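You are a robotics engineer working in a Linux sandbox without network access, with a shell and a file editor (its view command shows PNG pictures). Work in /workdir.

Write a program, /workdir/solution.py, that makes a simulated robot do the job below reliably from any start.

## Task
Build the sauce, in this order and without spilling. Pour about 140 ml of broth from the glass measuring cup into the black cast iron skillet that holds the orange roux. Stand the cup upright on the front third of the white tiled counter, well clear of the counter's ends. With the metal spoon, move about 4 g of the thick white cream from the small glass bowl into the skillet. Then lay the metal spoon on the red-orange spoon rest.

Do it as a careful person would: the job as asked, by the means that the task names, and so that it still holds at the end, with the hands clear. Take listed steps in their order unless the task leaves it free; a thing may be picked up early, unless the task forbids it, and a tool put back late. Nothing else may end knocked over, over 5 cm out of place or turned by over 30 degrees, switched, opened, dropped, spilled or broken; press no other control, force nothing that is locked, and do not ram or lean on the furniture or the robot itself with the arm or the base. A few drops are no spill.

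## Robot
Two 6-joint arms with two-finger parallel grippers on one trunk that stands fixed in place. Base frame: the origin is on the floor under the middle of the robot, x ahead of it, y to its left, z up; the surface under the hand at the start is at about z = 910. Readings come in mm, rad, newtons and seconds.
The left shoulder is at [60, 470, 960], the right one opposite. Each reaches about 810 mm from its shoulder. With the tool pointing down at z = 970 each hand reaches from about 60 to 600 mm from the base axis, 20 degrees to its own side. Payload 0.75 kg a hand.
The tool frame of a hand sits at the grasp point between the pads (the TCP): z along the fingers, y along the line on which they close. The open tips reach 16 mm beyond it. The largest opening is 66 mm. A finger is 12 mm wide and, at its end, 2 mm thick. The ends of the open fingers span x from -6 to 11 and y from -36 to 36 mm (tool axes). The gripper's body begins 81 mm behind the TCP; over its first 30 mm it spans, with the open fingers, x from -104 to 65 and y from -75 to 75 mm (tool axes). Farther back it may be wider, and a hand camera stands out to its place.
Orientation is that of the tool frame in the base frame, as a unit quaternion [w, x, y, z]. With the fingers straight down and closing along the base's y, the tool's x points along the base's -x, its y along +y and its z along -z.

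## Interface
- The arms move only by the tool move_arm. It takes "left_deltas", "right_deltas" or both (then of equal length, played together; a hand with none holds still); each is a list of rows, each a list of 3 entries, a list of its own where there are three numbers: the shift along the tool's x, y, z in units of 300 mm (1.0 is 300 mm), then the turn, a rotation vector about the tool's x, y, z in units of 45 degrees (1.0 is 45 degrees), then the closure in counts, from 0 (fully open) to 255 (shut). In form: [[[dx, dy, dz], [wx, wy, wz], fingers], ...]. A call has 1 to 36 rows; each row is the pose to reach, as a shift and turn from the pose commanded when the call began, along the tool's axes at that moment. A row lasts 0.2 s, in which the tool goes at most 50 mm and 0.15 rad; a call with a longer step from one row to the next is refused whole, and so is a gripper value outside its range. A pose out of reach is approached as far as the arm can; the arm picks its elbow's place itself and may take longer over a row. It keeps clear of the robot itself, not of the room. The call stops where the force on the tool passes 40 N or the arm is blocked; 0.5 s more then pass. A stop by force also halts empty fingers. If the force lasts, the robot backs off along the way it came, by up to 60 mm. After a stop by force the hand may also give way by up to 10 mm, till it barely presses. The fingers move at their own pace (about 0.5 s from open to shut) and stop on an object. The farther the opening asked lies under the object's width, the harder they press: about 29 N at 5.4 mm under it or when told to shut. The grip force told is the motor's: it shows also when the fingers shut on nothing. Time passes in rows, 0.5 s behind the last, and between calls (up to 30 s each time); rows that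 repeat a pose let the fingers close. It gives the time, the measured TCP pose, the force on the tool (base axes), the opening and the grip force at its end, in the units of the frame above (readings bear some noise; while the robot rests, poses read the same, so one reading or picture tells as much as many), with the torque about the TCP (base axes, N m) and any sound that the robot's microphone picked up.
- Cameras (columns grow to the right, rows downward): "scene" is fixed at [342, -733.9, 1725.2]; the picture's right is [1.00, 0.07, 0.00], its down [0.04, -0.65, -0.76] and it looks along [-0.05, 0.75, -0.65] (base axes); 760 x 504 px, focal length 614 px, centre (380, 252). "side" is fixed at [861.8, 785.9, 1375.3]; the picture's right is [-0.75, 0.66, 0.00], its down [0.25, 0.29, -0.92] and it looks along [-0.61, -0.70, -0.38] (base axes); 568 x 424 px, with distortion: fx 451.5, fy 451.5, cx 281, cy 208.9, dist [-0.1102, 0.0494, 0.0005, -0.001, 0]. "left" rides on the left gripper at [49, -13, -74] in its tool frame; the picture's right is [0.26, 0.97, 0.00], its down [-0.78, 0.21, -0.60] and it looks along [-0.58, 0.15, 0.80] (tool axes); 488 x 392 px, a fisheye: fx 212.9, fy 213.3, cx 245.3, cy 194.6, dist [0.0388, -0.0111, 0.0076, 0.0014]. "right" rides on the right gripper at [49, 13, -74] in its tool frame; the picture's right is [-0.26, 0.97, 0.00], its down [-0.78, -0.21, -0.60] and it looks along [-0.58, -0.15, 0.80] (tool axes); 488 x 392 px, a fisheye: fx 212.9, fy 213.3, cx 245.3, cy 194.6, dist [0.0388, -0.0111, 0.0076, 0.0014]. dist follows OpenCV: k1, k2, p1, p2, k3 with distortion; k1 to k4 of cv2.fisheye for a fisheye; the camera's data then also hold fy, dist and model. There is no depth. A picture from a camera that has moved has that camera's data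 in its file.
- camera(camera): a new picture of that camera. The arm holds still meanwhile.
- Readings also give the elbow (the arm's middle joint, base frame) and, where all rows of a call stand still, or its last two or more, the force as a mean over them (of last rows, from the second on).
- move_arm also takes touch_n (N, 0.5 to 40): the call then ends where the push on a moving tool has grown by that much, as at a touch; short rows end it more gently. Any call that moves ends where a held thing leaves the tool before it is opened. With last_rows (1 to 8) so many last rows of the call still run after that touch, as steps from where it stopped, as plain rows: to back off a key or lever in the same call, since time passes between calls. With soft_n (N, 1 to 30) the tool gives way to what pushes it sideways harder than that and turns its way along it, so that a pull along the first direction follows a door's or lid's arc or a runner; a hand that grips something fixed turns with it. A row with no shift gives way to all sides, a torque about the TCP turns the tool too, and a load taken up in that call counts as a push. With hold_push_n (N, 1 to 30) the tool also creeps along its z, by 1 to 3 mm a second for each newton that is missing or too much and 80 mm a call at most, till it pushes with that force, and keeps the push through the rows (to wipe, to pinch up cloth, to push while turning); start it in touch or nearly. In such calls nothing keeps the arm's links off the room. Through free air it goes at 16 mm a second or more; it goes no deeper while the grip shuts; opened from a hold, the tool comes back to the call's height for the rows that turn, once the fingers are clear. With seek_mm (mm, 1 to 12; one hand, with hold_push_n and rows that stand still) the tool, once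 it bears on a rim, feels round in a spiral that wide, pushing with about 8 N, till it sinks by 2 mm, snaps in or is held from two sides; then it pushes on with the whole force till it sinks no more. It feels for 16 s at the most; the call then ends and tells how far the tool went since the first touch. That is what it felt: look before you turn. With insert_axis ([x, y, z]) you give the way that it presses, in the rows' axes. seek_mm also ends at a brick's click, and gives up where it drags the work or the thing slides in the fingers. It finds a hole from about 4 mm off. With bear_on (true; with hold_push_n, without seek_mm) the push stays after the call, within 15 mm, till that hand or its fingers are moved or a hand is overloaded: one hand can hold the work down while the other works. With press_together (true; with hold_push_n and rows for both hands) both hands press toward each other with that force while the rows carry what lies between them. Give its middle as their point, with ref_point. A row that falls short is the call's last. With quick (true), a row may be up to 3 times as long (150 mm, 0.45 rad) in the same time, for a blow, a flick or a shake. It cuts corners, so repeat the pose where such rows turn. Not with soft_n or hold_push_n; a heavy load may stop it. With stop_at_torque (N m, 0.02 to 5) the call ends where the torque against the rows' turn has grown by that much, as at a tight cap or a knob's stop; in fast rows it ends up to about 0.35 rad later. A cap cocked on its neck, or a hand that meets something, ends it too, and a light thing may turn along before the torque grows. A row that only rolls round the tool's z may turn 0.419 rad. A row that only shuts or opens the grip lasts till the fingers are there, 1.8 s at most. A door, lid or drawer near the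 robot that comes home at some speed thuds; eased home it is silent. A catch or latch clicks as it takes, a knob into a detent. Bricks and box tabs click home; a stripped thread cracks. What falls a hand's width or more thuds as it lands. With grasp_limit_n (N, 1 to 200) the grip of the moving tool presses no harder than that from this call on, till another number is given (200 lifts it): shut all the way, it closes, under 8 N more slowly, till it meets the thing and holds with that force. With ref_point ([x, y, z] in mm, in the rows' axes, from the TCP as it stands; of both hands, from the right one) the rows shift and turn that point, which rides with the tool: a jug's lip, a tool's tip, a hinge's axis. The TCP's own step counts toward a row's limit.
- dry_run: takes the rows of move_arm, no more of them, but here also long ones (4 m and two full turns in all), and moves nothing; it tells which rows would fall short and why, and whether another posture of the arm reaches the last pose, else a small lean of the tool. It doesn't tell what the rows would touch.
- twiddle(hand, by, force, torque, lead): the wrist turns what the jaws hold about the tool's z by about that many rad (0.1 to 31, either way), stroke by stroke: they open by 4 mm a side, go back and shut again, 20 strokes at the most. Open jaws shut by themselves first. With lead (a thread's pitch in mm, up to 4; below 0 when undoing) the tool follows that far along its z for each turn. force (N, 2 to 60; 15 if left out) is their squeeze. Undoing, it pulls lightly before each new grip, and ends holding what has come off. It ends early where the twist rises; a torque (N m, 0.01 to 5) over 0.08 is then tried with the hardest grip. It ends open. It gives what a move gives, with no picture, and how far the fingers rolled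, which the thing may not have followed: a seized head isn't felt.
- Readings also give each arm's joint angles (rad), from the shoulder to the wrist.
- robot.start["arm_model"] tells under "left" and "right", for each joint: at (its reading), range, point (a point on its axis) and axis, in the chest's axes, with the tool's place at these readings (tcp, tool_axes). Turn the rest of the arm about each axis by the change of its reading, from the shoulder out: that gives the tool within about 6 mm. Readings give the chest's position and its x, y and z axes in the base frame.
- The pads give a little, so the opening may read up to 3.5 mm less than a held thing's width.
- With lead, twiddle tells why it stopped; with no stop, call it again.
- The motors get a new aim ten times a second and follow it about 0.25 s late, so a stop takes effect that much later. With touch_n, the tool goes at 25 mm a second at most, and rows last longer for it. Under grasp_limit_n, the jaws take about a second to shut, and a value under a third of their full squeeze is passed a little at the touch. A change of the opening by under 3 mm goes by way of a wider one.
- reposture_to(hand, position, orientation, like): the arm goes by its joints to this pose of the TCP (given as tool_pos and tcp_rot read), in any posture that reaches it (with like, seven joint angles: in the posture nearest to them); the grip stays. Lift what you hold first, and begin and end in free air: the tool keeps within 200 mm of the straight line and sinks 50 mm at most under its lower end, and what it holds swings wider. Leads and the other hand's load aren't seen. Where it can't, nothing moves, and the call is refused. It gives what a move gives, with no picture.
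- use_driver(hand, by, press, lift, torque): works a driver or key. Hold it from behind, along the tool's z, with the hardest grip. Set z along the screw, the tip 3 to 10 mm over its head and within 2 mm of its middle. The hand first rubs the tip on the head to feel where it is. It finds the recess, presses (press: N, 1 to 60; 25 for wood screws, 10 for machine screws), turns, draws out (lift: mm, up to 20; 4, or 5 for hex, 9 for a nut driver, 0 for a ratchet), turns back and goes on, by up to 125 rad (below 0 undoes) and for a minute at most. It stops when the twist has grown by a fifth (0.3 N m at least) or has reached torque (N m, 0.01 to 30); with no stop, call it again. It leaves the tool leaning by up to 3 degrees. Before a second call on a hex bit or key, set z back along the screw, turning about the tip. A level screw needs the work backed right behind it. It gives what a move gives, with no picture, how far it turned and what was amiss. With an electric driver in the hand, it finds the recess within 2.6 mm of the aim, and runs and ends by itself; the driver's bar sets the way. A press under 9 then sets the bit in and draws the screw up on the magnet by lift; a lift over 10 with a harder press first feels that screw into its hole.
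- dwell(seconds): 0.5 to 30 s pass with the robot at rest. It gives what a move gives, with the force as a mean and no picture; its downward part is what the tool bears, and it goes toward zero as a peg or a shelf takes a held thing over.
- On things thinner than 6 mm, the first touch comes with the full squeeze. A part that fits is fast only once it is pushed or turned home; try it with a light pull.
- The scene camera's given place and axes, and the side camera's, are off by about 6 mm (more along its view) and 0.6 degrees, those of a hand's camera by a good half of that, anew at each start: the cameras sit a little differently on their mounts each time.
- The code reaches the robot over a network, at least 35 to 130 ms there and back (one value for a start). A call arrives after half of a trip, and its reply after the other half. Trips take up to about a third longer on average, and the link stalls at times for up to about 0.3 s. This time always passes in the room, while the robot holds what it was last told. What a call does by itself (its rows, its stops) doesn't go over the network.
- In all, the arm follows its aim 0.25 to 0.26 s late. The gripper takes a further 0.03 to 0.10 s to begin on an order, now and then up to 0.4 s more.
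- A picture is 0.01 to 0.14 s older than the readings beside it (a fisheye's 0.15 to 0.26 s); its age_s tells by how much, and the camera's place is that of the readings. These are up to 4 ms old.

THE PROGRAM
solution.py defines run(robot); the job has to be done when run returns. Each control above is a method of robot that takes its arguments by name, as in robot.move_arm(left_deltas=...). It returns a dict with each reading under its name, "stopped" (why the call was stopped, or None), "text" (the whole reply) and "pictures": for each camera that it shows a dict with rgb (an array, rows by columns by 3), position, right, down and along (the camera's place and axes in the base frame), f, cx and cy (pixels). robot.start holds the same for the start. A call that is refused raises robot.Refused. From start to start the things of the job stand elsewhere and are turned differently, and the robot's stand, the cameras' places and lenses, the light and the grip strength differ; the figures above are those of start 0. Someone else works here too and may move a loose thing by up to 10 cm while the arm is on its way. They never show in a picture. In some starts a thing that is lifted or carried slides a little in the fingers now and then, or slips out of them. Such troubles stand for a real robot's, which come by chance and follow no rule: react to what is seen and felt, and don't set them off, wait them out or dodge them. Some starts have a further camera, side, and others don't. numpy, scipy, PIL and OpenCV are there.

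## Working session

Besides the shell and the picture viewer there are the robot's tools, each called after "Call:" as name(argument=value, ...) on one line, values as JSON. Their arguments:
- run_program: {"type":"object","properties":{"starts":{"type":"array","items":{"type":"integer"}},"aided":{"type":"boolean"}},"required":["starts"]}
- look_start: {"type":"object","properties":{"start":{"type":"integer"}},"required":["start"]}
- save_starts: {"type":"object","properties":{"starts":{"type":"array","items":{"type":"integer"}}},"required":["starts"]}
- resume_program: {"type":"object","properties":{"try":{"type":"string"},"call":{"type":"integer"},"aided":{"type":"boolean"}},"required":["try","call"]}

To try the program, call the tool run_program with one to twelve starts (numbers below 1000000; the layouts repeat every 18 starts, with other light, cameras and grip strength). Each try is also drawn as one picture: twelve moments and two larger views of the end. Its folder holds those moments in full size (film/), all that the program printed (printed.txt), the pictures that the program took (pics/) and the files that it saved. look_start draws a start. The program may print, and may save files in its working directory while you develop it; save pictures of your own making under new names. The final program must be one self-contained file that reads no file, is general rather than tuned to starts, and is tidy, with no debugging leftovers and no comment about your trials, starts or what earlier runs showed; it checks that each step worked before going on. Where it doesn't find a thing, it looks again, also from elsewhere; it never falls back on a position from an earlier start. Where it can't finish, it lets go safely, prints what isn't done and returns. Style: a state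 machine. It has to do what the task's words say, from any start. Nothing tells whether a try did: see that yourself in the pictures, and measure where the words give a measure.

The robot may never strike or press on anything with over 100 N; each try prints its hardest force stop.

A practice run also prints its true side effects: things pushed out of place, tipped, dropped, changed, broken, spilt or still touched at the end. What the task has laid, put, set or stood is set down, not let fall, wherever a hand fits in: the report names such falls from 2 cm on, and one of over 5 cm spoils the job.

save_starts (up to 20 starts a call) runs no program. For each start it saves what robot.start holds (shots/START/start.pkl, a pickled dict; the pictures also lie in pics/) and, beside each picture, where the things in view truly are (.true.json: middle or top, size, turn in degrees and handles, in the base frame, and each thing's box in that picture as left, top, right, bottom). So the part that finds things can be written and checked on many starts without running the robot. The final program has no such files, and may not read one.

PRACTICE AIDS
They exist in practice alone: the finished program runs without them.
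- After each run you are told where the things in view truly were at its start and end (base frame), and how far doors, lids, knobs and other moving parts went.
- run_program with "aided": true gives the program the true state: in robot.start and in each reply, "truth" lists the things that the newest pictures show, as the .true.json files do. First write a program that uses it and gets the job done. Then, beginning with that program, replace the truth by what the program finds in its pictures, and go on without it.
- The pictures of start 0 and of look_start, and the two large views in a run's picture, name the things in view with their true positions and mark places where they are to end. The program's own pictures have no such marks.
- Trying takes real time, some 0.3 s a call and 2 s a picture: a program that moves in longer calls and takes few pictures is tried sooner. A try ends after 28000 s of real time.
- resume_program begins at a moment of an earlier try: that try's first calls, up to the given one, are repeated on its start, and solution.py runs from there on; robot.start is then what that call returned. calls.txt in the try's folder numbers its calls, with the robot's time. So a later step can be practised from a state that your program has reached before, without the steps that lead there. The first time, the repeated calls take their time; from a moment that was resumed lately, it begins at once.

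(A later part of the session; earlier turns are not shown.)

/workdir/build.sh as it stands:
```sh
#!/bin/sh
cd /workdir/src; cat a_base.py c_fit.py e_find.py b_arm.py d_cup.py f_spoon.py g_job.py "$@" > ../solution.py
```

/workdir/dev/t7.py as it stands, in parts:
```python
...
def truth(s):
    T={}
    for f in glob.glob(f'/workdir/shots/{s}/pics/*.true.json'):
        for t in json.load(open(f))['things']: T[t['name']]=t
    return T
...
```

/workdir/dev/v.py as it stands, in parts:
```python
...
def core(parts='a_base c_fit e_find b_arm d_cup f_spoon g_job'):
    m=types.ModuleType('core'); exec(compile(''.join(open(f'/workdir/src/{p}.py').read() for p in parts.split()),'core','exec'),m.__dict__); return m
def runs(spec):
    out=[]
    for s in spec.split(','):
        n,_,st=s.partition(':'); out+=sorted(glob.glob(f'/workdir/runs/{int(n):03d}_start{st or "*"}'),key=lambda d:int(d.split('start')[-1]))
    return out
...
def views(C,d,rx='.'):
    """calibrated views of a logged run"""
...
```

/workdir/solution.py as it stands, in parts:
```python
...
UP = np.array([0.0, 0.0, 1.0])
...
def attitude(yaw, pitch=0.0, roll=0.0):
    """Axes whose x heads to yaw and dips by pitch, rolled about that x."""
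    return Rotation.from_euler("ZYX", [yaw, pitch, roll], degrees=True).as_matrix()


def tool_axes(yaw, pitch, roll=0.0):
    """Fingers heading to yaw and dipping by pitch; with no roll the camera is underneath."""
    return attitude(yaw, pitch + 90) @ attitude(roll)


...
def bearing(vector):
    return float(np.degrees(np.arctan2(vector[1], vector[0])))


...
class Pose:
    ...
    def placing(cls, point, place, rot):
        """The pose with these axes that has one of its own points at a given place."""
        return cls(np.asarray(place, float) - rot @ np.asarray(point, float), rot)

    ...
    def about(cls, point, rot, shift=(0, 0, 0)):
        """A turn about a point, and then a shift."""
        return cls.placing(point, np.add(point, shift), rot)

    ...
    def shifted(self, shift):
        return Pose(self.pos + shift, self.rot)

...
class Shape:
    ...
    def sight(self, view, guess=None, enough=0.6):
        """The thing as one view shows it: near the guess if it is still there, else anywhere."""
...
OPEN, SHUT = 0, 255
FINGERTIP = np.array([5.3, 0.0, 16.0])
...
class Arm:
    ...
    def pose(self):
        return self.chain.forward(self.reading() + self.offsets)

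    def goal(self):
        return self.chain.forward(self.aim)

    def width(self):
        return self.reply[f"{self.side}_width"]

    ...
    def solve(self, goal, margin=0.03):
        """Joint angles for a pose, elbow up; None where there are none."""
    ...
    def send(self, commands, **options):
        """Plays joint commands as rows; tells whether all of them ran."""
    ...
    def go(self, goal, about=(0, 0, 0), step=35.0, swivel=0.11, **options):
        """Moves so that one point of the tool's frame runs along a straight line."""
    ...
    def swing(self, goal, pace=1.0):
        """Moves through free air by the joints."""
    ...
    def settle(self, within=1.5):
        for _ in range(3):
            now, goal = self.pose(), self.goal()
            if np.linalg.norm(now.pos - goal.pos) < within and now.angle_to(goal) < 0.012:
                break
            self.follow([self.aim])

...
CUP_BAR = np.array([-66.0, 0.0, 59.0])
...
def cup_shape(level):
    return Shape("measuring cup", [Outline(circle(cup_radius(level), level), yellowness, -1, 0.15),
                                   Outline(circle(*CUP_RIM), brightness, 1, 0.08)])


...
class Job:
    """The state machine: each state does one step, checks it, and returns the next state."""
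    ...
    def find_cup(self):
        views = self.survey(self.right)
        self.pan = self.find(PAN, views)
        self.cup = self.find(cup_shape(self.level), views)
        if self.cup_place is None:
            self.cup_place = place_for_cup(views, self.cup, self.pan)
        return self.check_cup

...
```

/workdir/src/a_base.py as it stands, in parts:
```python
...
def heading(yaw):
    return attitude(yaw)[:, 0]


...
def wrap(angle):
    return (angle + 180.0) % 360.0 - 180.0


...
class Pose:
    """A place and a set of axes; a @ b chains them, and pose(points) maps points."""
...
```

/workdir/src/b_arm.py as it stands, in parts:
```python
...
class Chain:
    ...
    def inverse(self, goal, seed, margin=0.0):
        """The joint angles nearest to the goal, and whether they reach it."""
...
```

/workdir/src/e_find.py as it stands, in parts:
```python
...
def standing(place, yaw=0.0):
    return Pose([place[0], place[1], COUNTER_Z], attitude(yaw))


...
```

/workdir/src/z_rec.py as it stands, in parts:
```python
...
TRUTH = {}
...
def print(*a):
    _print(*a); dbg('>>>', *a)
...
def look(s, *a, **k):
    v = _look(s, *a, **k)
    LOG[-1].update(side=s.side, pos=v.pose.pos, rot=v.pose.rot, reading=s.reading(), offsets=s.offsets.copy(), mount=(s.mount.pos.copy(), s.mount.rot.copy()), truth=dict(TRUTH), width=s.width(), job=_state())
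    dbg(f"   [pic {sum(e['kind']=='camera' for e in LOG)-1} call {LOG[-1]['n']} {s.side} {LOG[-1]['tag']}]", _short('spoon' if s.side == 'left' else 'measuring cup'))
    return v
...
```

View /workdir/dev/m1.png

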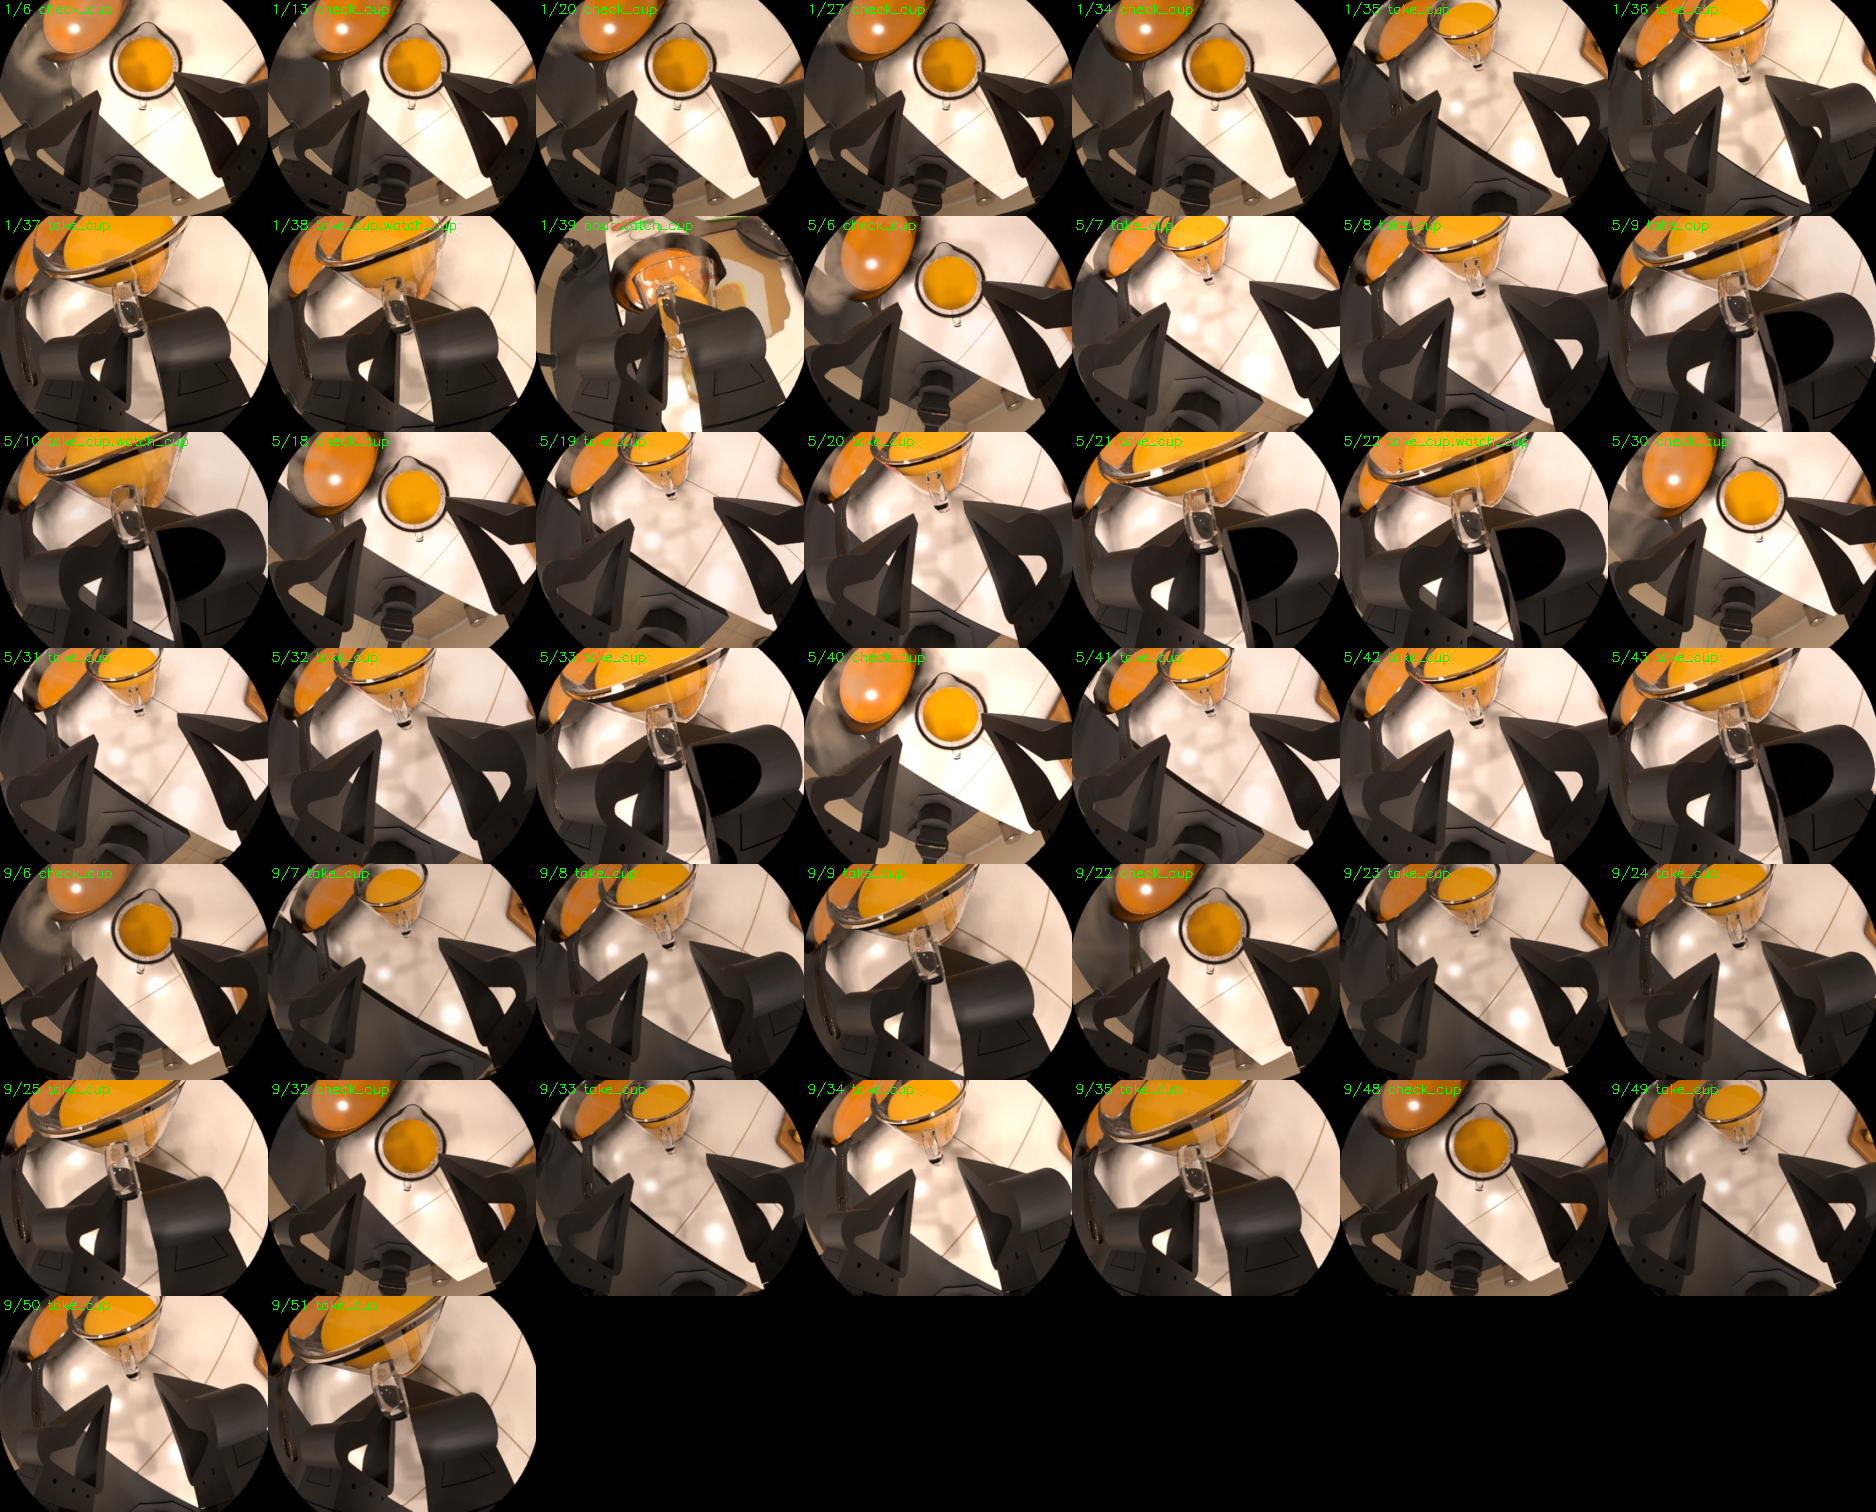

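```bash
cd /workdir; cat dev/cupm3.py | head -60; cat dev/t12.py | head -30; grep -h "cupat\|cuppre\|lift" runs/023_start2/printed.txt | head; sed -n 1,69p src/x1.py
```

```text
import sys; sys.path.insert(0,'/workdir/dev')
from v import *
C=core('a_base c_fit b_arm d_cup'); ims=[]
print([(t,round(C.held_volume(t))) for t in(20,25,30,35,40,45,50)],C.cup_volume(73.2))
for d in runs('23'):
    V=views(C,d,'cup(at|lift|over|tilt|back)$'); v=V[0]
    G=C.Pose.placing(C.FINGERTIP,C.CUP_PINCH,C.tool_axes(0,57,180)); c=v.tool@G.inverse()
    st=lambda x:(C.Pose(c.pos+x[:3],C.attitude(c.yaw)),73.2)
    f=C.Fit([C.broth_edge(v,st)],[0,0,0],[4,4,4],(20,14,10,7,5,3,2,2)); Q=st(f.values)[0]; H=v.tool.inverse()@Q
    e=C.bead_edge(v,st); g=C.Fit([C.Edge(v,C.brightness(v),lambda y:C.bead_edge(v,st,(y[0],y[1],2.3)).curve(f.values),-1,.1)],[45.6,95.2],[2,2],(14,10,7,5,3,2,2))
    print(v.name,Q.inverse()(v.tool(C.FINGERTIP)),np.array(f.support),'bead',g.values,np.array(g.support))
    for v in V:
        st=lambda x:(v.tool@H@C.Pose.placing(C.CUP_PINCH,C.CUP_PINCH+x[:3],C.attitude(0,x[3])),x[4])
        E=[C.broth_edge(v,st),C.bead_edge(v,st,(*g.values,2.3))]
        f=C.Fit(E,[0,0,0,0,73],[.5,2,4,3,5],(14,10,7,5,3,2,2)); print('    ',v.name,f.values,np.array(f.support),round(st(f.values)[0].pitch,1),v.truth['measuring cup']['tilt'])
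        if v.e['i'] in(13,15,16): ims.append(draw(E,f.values,1.5,(30,0,450,180),v.name))
tile(ims,3)
from v import *
C=core('a_base c_fit b_arm d_cup')
def rect(v,pose,z,half=(130,70),res=0.5):
    x,y=np.meshgrid(np.arange(-half[0],half[0],res),-np.arange(-half[1],half[1],res))
    px=v.project(pose(np.dstack([x,y,np.full(x.shape,z)])))
    im=C.sample(v.rgb,px).copy()
    for k in range(-half[0]//10*10+10,half[0],10): im[::6,int((k+half[0])/res)]=(0,0,255) if k%50 else (0,200,0)
    for k in range(-half[1]//10*10+10,half[1],10): im[int((k+half[1])/res),::6]=(0,0,255) if k%50 else (0,200,0)
    return label(im,v.name)
if __name__=='__main__':
  ims=[]
  for d in runs('23'):
    V=views(C,d,'l:(survey|spoonfar|spoonpre|restend)')
    for v in V:
        if v.e['i'] in(19,20):
            t=v.truth['spoon']; ims.append(rect(v,C.Pose(np.r_[t['centre'][:2],910],C.attitude(t['yaw'])),11))
    v=V[0]; t=v.truth['spoon rest']; ims.append(rect(v,C.Pose(np.r_[t['centre'][:2],910],C.attitude(t['yaw']+90)),13))
  tile(ims,3)
   #29 t=41.0 w2 r cuppre aim [ 327.4 -204.8  998.4] err [-1.8 -1.2 -0.7] rot [ 0.1 -0.3 -0.5] F [-7.7, -8.6, -2.4] w 37.9 q [ 0.74 -0.24  2.15  0.14  0.67  2.91]
   #30 t=42.0 w2 r cuppre aim [ 327.4 -204.8  998.4] err [-0.8 -0.  -0. ] rot [0.1 0.3 0.2] F [-8.4, -5.9, -4.3] w 37.9 q [ 0.74 -0.24  2.15  0.14  0.67  2.91]
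   [pic 12 call 31 right cuppre]
   #32 t=44.5 w4 r cupat aim [ 344.5 -183.7  956.4] err [ 0.8 -1.9 -0. ] rot [-0.6  0.6 -0.3] F [-9.3, -9.9, -0.5] w 38.1 q [ 0.75 -0.1   2.15  0.15  0.52  2.89]
   #33 t=46.3 w7 r cupat aim [ 344.5 -183.7  956.4] err [ 2.3 -0.9  0.8] rot [-0.3  0.2 -0.2] F [-3.5, -3.4, 1.6] w 4.5 q [ 0.75 -0.1   2.15  0.15  0.52  2.89]
   [pic 13 call 34 right cupat]
   INHAND measuring cup cupat [36.2 -0.2 21.1] tilt 0 yaw -135.0 foot [910.0, 1008.0] toolpitch 57.3 w 4.5
   #35 t=48.0 w3 r cuplift aim [ 344.5 -183.7  976.4] err [ -0.5  -2.1 -14.4] rot [-1.9  1.7 -0.1] F [2.9, 1.0, -16.7] w 4.3 q [ 0.75 -0.13  2.11  0.14  0.59  2.91]
   INHAND measuring cup cuplift [35.4  0.1 20.8] tilt 3 yaw -135.0 foot [910.0, 1014.0] toolpitch 59.6 w 4.3
   [pic 14 call 36 right cuplift]
SURVEY = {
 "right": [((330, -400, 1150), 10, 88, 0), ((330, -150, 1150), 35, 95, 60), ((260, -230, 1120), -10, 65, 0), ((330, -120, 1130), 100, 70, 150), ((340, -300, 1150), 20, 90, -100)],
 "left": [((330, 440, 1150), -10, 88, 0), ((330, 200, 1150), -35, 95, -60), ((260, 300, 1120), 10, 65, 0), ((330, 250, 1130), -100, 70, -150), ((340, 380, 1150), -20, 90, 100)],
}
def tag(t): NOTE['tag'] = t
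def run(robot):
    R, L = Arm(robot, 'right'), Arm(robot, 'left')
    def park(a): a.swing(Pose([280, 470 * (1 if a.side == 'left' else -1), 1160], tool_axes(0, 90)))
    tag('park'); park(L)
    for a in (R, L):
        views, qs = [], []; tag('survey')
        for p, y, d, r in SURVEY[a.side]:
            a.swing(Pose(p, tool_axes(y, d, r))); views.append(a.look()); qs.append(a.reading())
        a.calibrate(views, qs); print('offsets', np.degrees(a.offsets))
        if a is R: park(R)
    park(L)
    def cup():
        t = TRUTH['measuring cup']; y = t['yaw'] + 180
        c = Pose(np.r_[t['centre'][:2], 910] + 8 * heading(y), attitude(y))
        for d in range(0, 30, 2):
            p = Pose.placing([-55, 0, 0], c([-55, 0, 0]), attitude(y + d))
            qs = [R.solve(p @ G @ Pose([0, 0, -z]), 0.08) for z in (0, 95)]
            if all(q is not None and q[5] > 0 for q in qs): print('   dev', d); return p
    def inhand(a, name):
        t = TRUTH[name]; p = a.pose(); print('   INHAND', name, NOTE['tag'], np.round(p.inverse()(t['centre']), 1), 'tilt', t['tilt'], 'yaw', t['yaw'], 'foot', t['foot_top_z'], 'toolpitch', round(np.degrees(np.arcsin(-p.rot[2, 2])), 1), 'w', a.width())
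    G = Pose.placing([0, 0, 16], [-34, 0, 33], tool_axes(0, 57, 180))
    c = cup(); tag('cuptop')
    R.swing(c @ Pose.placing([49, 13, -74], [-10, 0, 250], tool_axes(10, 85, 180))); R.look()
    c = cup(); tag('cupfar'); R.go(c @ G @ Pose([-15, 0, -95])); R.settle(); R.look()
    c = cup(); tag('cuppre'); R.grip = 110; R.go(c @ G @ Pose([0, 0, -50])); R.settle(); R.look()
    c = cup(); tag('cupat'); R.go(c @ G, step=12, learn=False); R.set_grip(SHUT, 5); R.look(); inhand(R, 'measuring cup')
    tag('cuplift'); R.go((c @ G).shifted(20 * UP), step=10); inhand(R, 'measuring cup'); R.look()
    R.go((c @ G).shifted(80 * UP), step=20); inhand(R, 'measuring cup')
    pan = np.r_[TRUTH['cast iron skillet']['centre'][:2], 910] + [47, 47, 0]
    lip = [56, 0, 96]; y = bearing(pan - R.chain.shoulder) + 15
    def over(th): return Pose.placing(lip, pan - 15 * heading(y) + UP * (80 + 96 * np.cos(np.radians(th)) - 19 * np.sin(np.radians(th))), attitude(y, th)) @ G
    tag('cupover'); R.go(over(0), step=25); inhand(R, 'measuring cup'); R.look()
    tag('cuptilt'); R.go(over(15), swivel=0.05); inhand(R, 'measuring cup'); R.look()
    robot.dwell(seconds=3); inhand(R, 'measuring cup')
    tag('cupback'); R.go(over(0), swivel=0.05); inhand(R, 'measuring cup')
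    R.go((c @ G).shifted(80 * UP), step=25); inhand(R, 'measuring cup')
    R.go((c @ G).shifted(20 * UP), step=20); inhand(R, 'measuring cup'); R.look()
    t = TRUTH['measuring cup']; tag('cupdown')
    R.go(R.goal().shifted(-UP * (t['foot_top_z'][0] - 910 + 4)), step=8, learn=False); inhand(R, 'measuring cup')
    R.set_grip(110); R.go(R.goal() @ Pose([0, 0, -95])); R.grip = 0
    tag('cuptop2'); R.go(c @ Pose.placing([49, 13, -74], [-10, 0, 250], tool_axes(10, 85, 180))); R.look(); park(R)
    def spoon():
        t = TRUTH['spoon']; return Pose(np.r_[t['centre'][:2], 910], attitude(t['yaw']))
    S = Pose.placing([3, 0, 16], [-12, 0, 4], tool_axes(180, 115))
    def fix(s):
        for d in (0, 4, -4, 8, -8, 12, -12):
            p = Pose(s.pos, attitude(s.yaw + d))
            if all(L.solve((p @ S).shifted(z * UP)) is not None for z in (0, 60, 130)): return p
    s = fix(spoon()); tag('spoonfar'); L.swing((s @ S).shifted(130 * UP)); L.look()
    s = fix(spoon()); tag('spoonpre'); L.grip = 130; L.go((s @ S).shifted(50 * UP)); L.settle(); L.look()
    s = fix(spoon()); tag('spoonat'); L.go((s @ S).shifted(15 * UP)); L.settle(); L.look()
    L.go((s @ S).shifted(-6 * UP), step=6, learn=False); z = L.pose().pos[2] - (s @ S).pos[2]; print('   landed at', z)
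    L.go((s @ S).shifted((z + 2) * UP), learn=False); L.set_grip(SHUT, 4); inhand(L, 'spoon')
    tag('spoonlift'); L.go((s @ S).shifted(25 * UP)); inhand(L, 'spoon'); L.look()
    L.go((s @ S).shifted(130 * UP)); inhand(L, 'spoon')
    b = np.r_[TRUTH['prep bowl']['centre'][:2], 910]; y = bearing(b - L.chain.shoulder) + 20; TIP = [94, 0, 10]
    tag('bowlfar'); L.swing(Pose.placing(TIP, b + 60 * heading(y) + 130 * UP, attitude(y, 0)) @ S, 0.5); inhand(L, 'spoon'); L.look()
    tag('bowlpre'); L.go(Pose.placing(TIP, b + 15 * heading(y) + 55 * UP, attitude(y, 30)) @ S); inhand(L, 'spoon'); L.look()
    tag('tipup'); L.go(Pose.placing(TIP, b + 28 * heading(y) + 140 * UP, attitude(y, -14)) @ S); inhand(L, 'spoon'); L.look()
    t = TRUTH['spoon rest']; r = fix(Pose(np.r_[t['centre'][:2], 910], attitude(t['yaw'] + 90)))
    tag('restfar'); L.swing((r @ S).shifted(130 * UP), 0.5); inhand(L, 'spoon'); L.look()
    tag('restpre'); L.go((r @ S).shifted(50 * UP)); inhand(L, 'spoon'); L.look()
    tag('restat'); L.go((r @ S).shifted(8 * UP), step=10); inhand(L, 'spoon'); L.set_grip(195)
    tag('restend'); L.go((r @ S).shifted(130 * UP)); L.set_grip(0); L.look()
```

View /workdir/dev/cup.png

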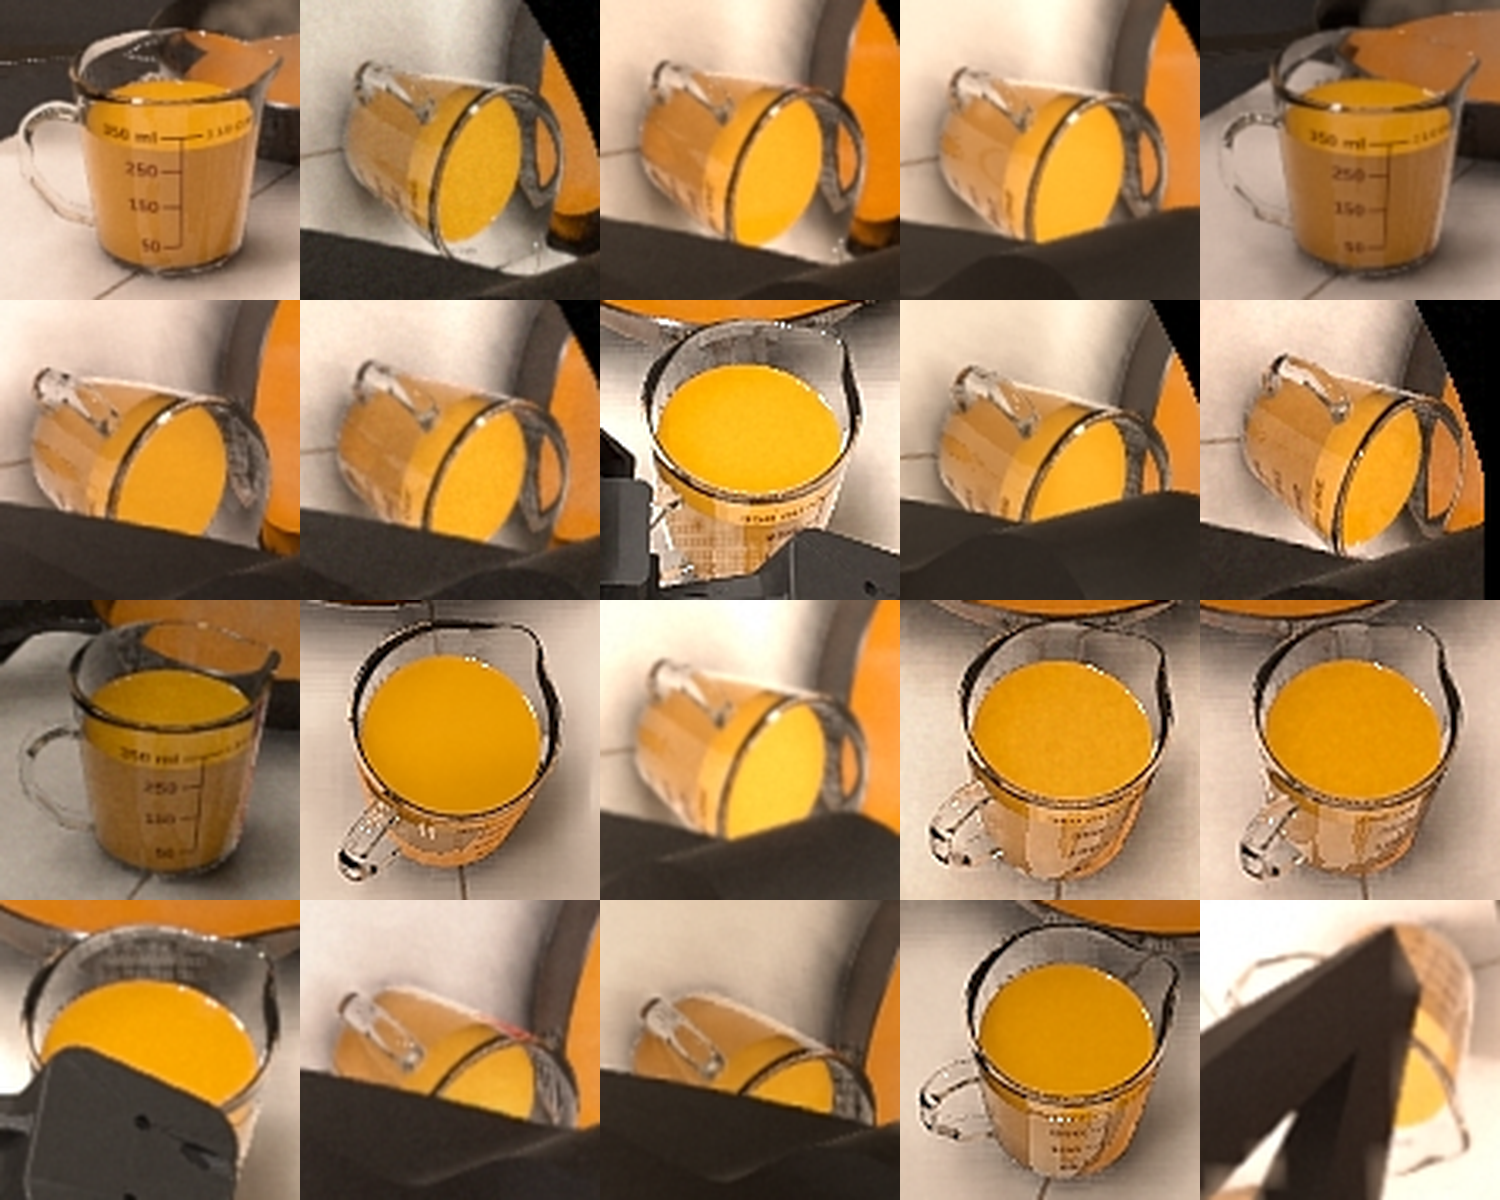

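```bash
cd /workdir/dev; cat > t22.py <<'E'
from v import *
C=core()
ims=[]
for d in runs('24'):
    V=views(C,d,'r:(check_cup|take_cup)')[:40]
    print(d,'mount',V[0].arm.mount.pos,np.degrees(V[0].arm.offsets))
    n=0
    for v in V:
        j=v.e['job']; t=v.truth['measuring cup']; y=t['yaw']+180; tp=C.standing(np.array(t['centre'][:2])+8*C.heading(y)[:2],y)
        cup=C.Pose(*j['cup']); s=''
        if j.get('cup_hold') is not None: h=C.Pose(*j['cup_hold']); s=f"tip in cup {h.inverse()(C.FINGERTIP)} pitch {(v.tool@h).pitch:.1f}"
        print('  ',v.name,'w',v.e['width'],'est-true',tp.inverse()(cup.pos),round(C.wrap(cup.yaw-y),1),'tip in true',tp.inverse()(v.tool(C.FINGERTIP)),t['tilt'],s)
        n+=1
        if n>9: break
E
python t22.py
```

```text
/workdir/runs/024_start1 mount [ 47.29  11.21 -72.07] [-0.07 -0.46 -0.46  3.13  1.25  2.  ]
   1/6 check_cup w 66.0 est-true [ 2.58 11.92  4.16] -45.0 tip in true [-12.16  19.23 158.93] 0 
   1/13 check_cup w 66.0 est-true [ 3.5  13.65  5.55] -45.0 tip in true [-12.63  21.18 163.2 ] 0 
   1/20 check_cup w 66.0 est-true [ 2.78 12.21  4.47] -45.0 tip in true [-11.84  17.92 160.5 ] 0 
   1/27 check_cup w 66.0 est-true [ 3.06 11.93  5.11] -45.0 tip in true [-11.94  18.34 159.94] 0 
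   1/34 check_cup w 66.0 est-true [ 3.75 13.62  2.29] -45.0 tip in true [-11.52  20.04 159.57] 0 
   1/35 take_cup w 66.0 est-true [ 6.1  10.95  3.54] -0.5 tip in true [-102.5    11.94  113.56] 0 
   1/36 take_cup w 38.0 est-true [2.61 8.86 3.46] -0.5 tip in true [-74.49   9.01  77.42] 0 
   1/37 take_cup w 5.3 est-true [1.84 6.41 5.12] -0.5 tip in true [-39.59   6.4   40.35] 0 
   1/38 take_cup.watch_cup w 5.3 est-true [8.86 7.12 5.8 ] -0.7 tip in true [-39.18   8.24  59.17] 12 tip in cup [-47.06   0.09  34.54] pitch 1.0
/workdir/runs/024_start4 mount [ 45.85  16.42 -74.72] [ 0.06 -0.12 -0.12  1.74  0.58  1.45]
   4/6 check_cup w 66.0 est-true [4.77 9.27 2.94] -45.0 tip in true [ -9.63  25.8  157.8 ] 0 
   4/7 take_cup w 66.0 est-true [7.02 8.05 2.73] -1.0 tip in true [-102.55   10.22  113.37] 0 
   4/8 take_cup w 38.0 est-true [4.02 7.61 2.79] -1.0 tip in true [-74.13   8.54  76.4 ] 0 
   4/9 take_cup w 5.5 est-true [2.22 4.95 5.17] -0.0 tip in true [-39.25   6.11  38.94] 0 
   4/10 take_cup.watch_cup w 5.2 est-true [8.59 4.84 4.5 ] -0.9 tip in true [-38.93   6.04  57.22] 11 tip in cup [-46.58   0.46  34.26] pitch 1.3
/workdir/runs/024_start5 mount [ 40.17   9.09 -65.62] [ 0.52  0.06  0.06 -2.26  0.21  1.91]
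   5/6 check_cup w 66.0 est-true [ 5.33 -0.7   2.95] -45.0 tip in true [ -1.57   9.77 167.53] 0 
   5/7 take_cup w 66.0 est-true [ 6.05 -0.84  0.48] -0.5 tip in true [-102.61   -0.43  111.51] 0 
   5/8 take_cup w 38.0 est-true [ 0.46 -1.34  2.49] -0.5 tip in true [-74.69   0.78  76.89] 0 
   5/9 take_cup w 5.1 est-true [-0.88 -2.55  3.29] 0.5 tip in true [-42.41  -2.07  38.44] 0 
   5/10 take_cup.watch_cup w 5.1 est-true [ 5.51 -5.2   3.03] -2.7 tip in true [-41.8   -0.94  55.34] 8 tip in cup [-44.28   1.01  35.69] pitch 1.7
   5/18 check_cup w 66.0 est-true [ 6.45 -1.19 -0.21] -44.0 tip in true [ -3.1    9.86 166.4 ] 0 
   5/19 take_cup w 66.0 est-true [ 6.87 -0.35  0.33] -0.6 tip in true [-103.1    -0.74  111.1 ] 0 
   5/20 take_cup w 38.0 est-true [ 0.89 -1.19  2.42] -0.6 tip in true [-75.84   0.94  75.42] 0 
   5/21 take_cup w 4.8 est-true [-0.99 -2.87  3.16] 0.4 tip in true [-41.18  -1.08  38.77] 0 
   5/22 take_cup.watch_cup w 4.8 est-true [ 3.37 -9.49  3.17] -2.6 tip in true [-41.52  -2.22  56.1 ] 3 tip in cup [-43.55   1.53  35.88] pitch 1.5
/workdir/runs/024_start9 mount [ 47.54  13.92 -69.66] [ 0.57 -0.26 -0.26 -0.18  1.11  1.7 ]
   9/6 check_cup w 66.1 est-true [2.63 7.45 4.24] -45.0 tip in true [-14.49  18.53 165.67] 0 
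   9/7 take_cup w 66.1 est-true [5.32 7.49 3.35] -0.8 tip in true [-102.62   12.99  115.26] 0 
   9/8 take_cup w 38.1 est-true [-0.25  5.55  3.48] -0.8 tip in true [-76.74   5.88  75.96] 0 
   9/9 take_cup w 7.6 est-true [-1.44  3.9   5.49] -2.8 tip in true [-46.14   3.41  38.81] 0 
   9/22 check_cup w 66.1 est-true [ 2.91  7.53 -0.19] -47.0 tip in true [-14.7   14.54 162.37] 0 
   9/23 take_cup w 66.1 est-true [5.34 7.47 2.97] -1.1 tip in true [-104.36    7.52  114.27] 0 
   9/24 take_cup w 38.1 est-true [-0.05  5.42  4.61] -1.1 tip in true [-77.18   4.47  77.67] 0 
   9/25 take_cup w 7.6 est-true [-0.25  2.89  5.34] -2.1 tip in true [-45.76   4.32  38.19] 0 
   9/32 check_cup w 65.8 est-true [3.97 7.5  0.14] -48.0 tip in true [-12.86  14.12 161.98] 0 
   9/33 take_cup w 65.8 est-true [5.86 6.64 2.75] -0.7 tip in true [-101.68    6.5   114.34] 0 
/workdir/runs/024_start12 mount [ 48.4  12.8 -78.6] [-0.51 -0.08 -0.08  2.77 -0.04  3.39]
   12/6 check_cup w 66.0 est-true [6.19 7.43 3.28] -45.0 tip in true [ -9.81  18.29 151.  ] 0 
   12/7 take_cup w 66.0 est-true [9.45 6.01 1.39] -0.4 tip in true [-97.44   4.78 113.9 ] 0 
   12/8 take_cup w 38.0 est-true [4.37 3.84 2.86] -0.4 tip in true [-73.81   4.96  76.92] 0 
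   12/9 take_cup w 5.0 est-true [3.73 2.41 2.33] -0.4 tip in true [-36.93   3.27  38.47] 0 
   12/10 take_cup.watch_cup w 5.0 est-true [11.83  3.64  3.13] -0.3 tip in true [-36.79   3.5   47.26] 3 tip in cup [-45.24   0.17  35.33] pitch 2.6
   12/22 check_cup w 66.0 est-true [3.78 2.18 0.  ] -0.6 tip in true [ -8.73  12.95 148.79] 0 
/workdir/runs/024_start16 mount [ 52.26  12.01 -73.67] [-0.45  0.03  0.03  2.84  0.3  -1.34]
   16/6 check_cup w 65.9 est-true [9.16 6.95 1.35] -45.0 tip in true [ -4.51  23.53 155.67] 0 
   16/7 take_cup w 65.9 est-true [10.09  5.37 -0.78] -0.5 tip in true [-99.23   6.92 111.84] 0 
   16/8 take_cup w 38.2 est-true [4.49 5.46 1.63] -0.5 tip in true [-71.6    7.49  75.34] 0 
   16/9 take_cup w 5.4 est-true [5.61 5.04 0.66] 1.5 tip in true [-36.54   4.6   33.58] 0 
   16/10 take_cup.watch_cup w 5.4 est-true [11.8   0.42 -0.01] -1.2 tip in true [-37.03   4.89  46.87] 3 tip in cup [-45.49   0.3   33.4 ] pitch 1.7
```

```bash
cd /workdir/src; cat > x2.py <<'E'


VARIANTS = [(57, 34, 4), (51, 34, 4), (51, 26, 4), (51, 19, 4), (45, 22, 4), (57, 24, 4), (63, 34, 4), (51, 24, -5), (40, 28, 4), (57, 34, -4)]
def experiment(self):
    arm = self.right
    self.find_cup()
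    def true_cup():
        t = TRUTH['measuring cup']; y = t['yaw'] + 180
        return standing(np.array(t['centre'][:2]) + 8 * heading(y)[:2], y)
    yaw = bearing(self.cup.pos - arm.chain.shoulder) + 20
    arm.swing(Pose.placing(arm.mount.pos, self.cup.pos + 255 * UP, tool_axes(yaw, 72, 180)), 0.7)
    view = arm.look()
    seen = cup_shape(73).sight(view, self.cup)
    err = (seen.pose.pos - true_cup().pos) * [1, 1, 0]
    print('err', err)
    for pitch, z, push in VARIANTS:
        c = true_cup().shifted(err)
        G = Pose.placing(FINGERTIP, [-(37.5 + 0.108 * z + 5.3 * np.sin(np.radians(pitch))) + push, 0, z], tool_axes(0, pitch, 180))
        grasp = lambda s, back=0: c @ Pose.about(CUP_BAR, attitude(s)) @ G @ Pose([0, 0, -back])
        for s in range(0, 30):
            qs = [arm.solve(grasp(s, b), 0.06) for b in (0, 45)]
            if all(q is not None and q[5] > 0 for q in qs): break
        arm.grip = 140
        arm.go(grasp(s, 45)); arm.settle(2)
        arm.go(grasp(s), step=12, learn=False)
        arm.grip = SHUT; arm.send([arm.commanded] * 6, grasp_limit_n=200)
        arm.look()
        out = [f'p{pitch} z{z} push{push} s{s} tip {np.round(true_cup().shifted(err).inverse()(arm.pose()(FINGERTIP)), 1)} w{arm.width()} F{arm.reply["right_gripper_force"]}']
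        home = arm.goal()
        arm.go(home.shifted(26 * UP), step=10, learn=False)
        for limit in (200, 18, 13, 9, 6, 4):
            arm.send([arm.commanded] * 4, grasp_limit_n=limit)
            t = TRUTH['measuring cup']
            out.append(f"{limit}:{t['tilt']}/{arm.width()}")
            if t['tilt'] >= 9: break
        print(' '.join(out))
        arm.go(home, step=10, learn=False)
        arm.grip = 140; arm.send([arm.commanded] * 4, grasp_limit_n=200)
        arm.go(arm.goal() @ Pose([0, 0, -45]))
Job.run = experiment
E
cd ..; ./build.sh z_rec.py x2.py; tail -45 solution.py | head -3
```

```text
        print(_tb.format_exc()[-900:])
    finally:
        _pickle.dump(LOG, open('log.pkl', 'wb')); _pickle.dump(dict(robot.start), open('start.pkl', 'wb'))
```

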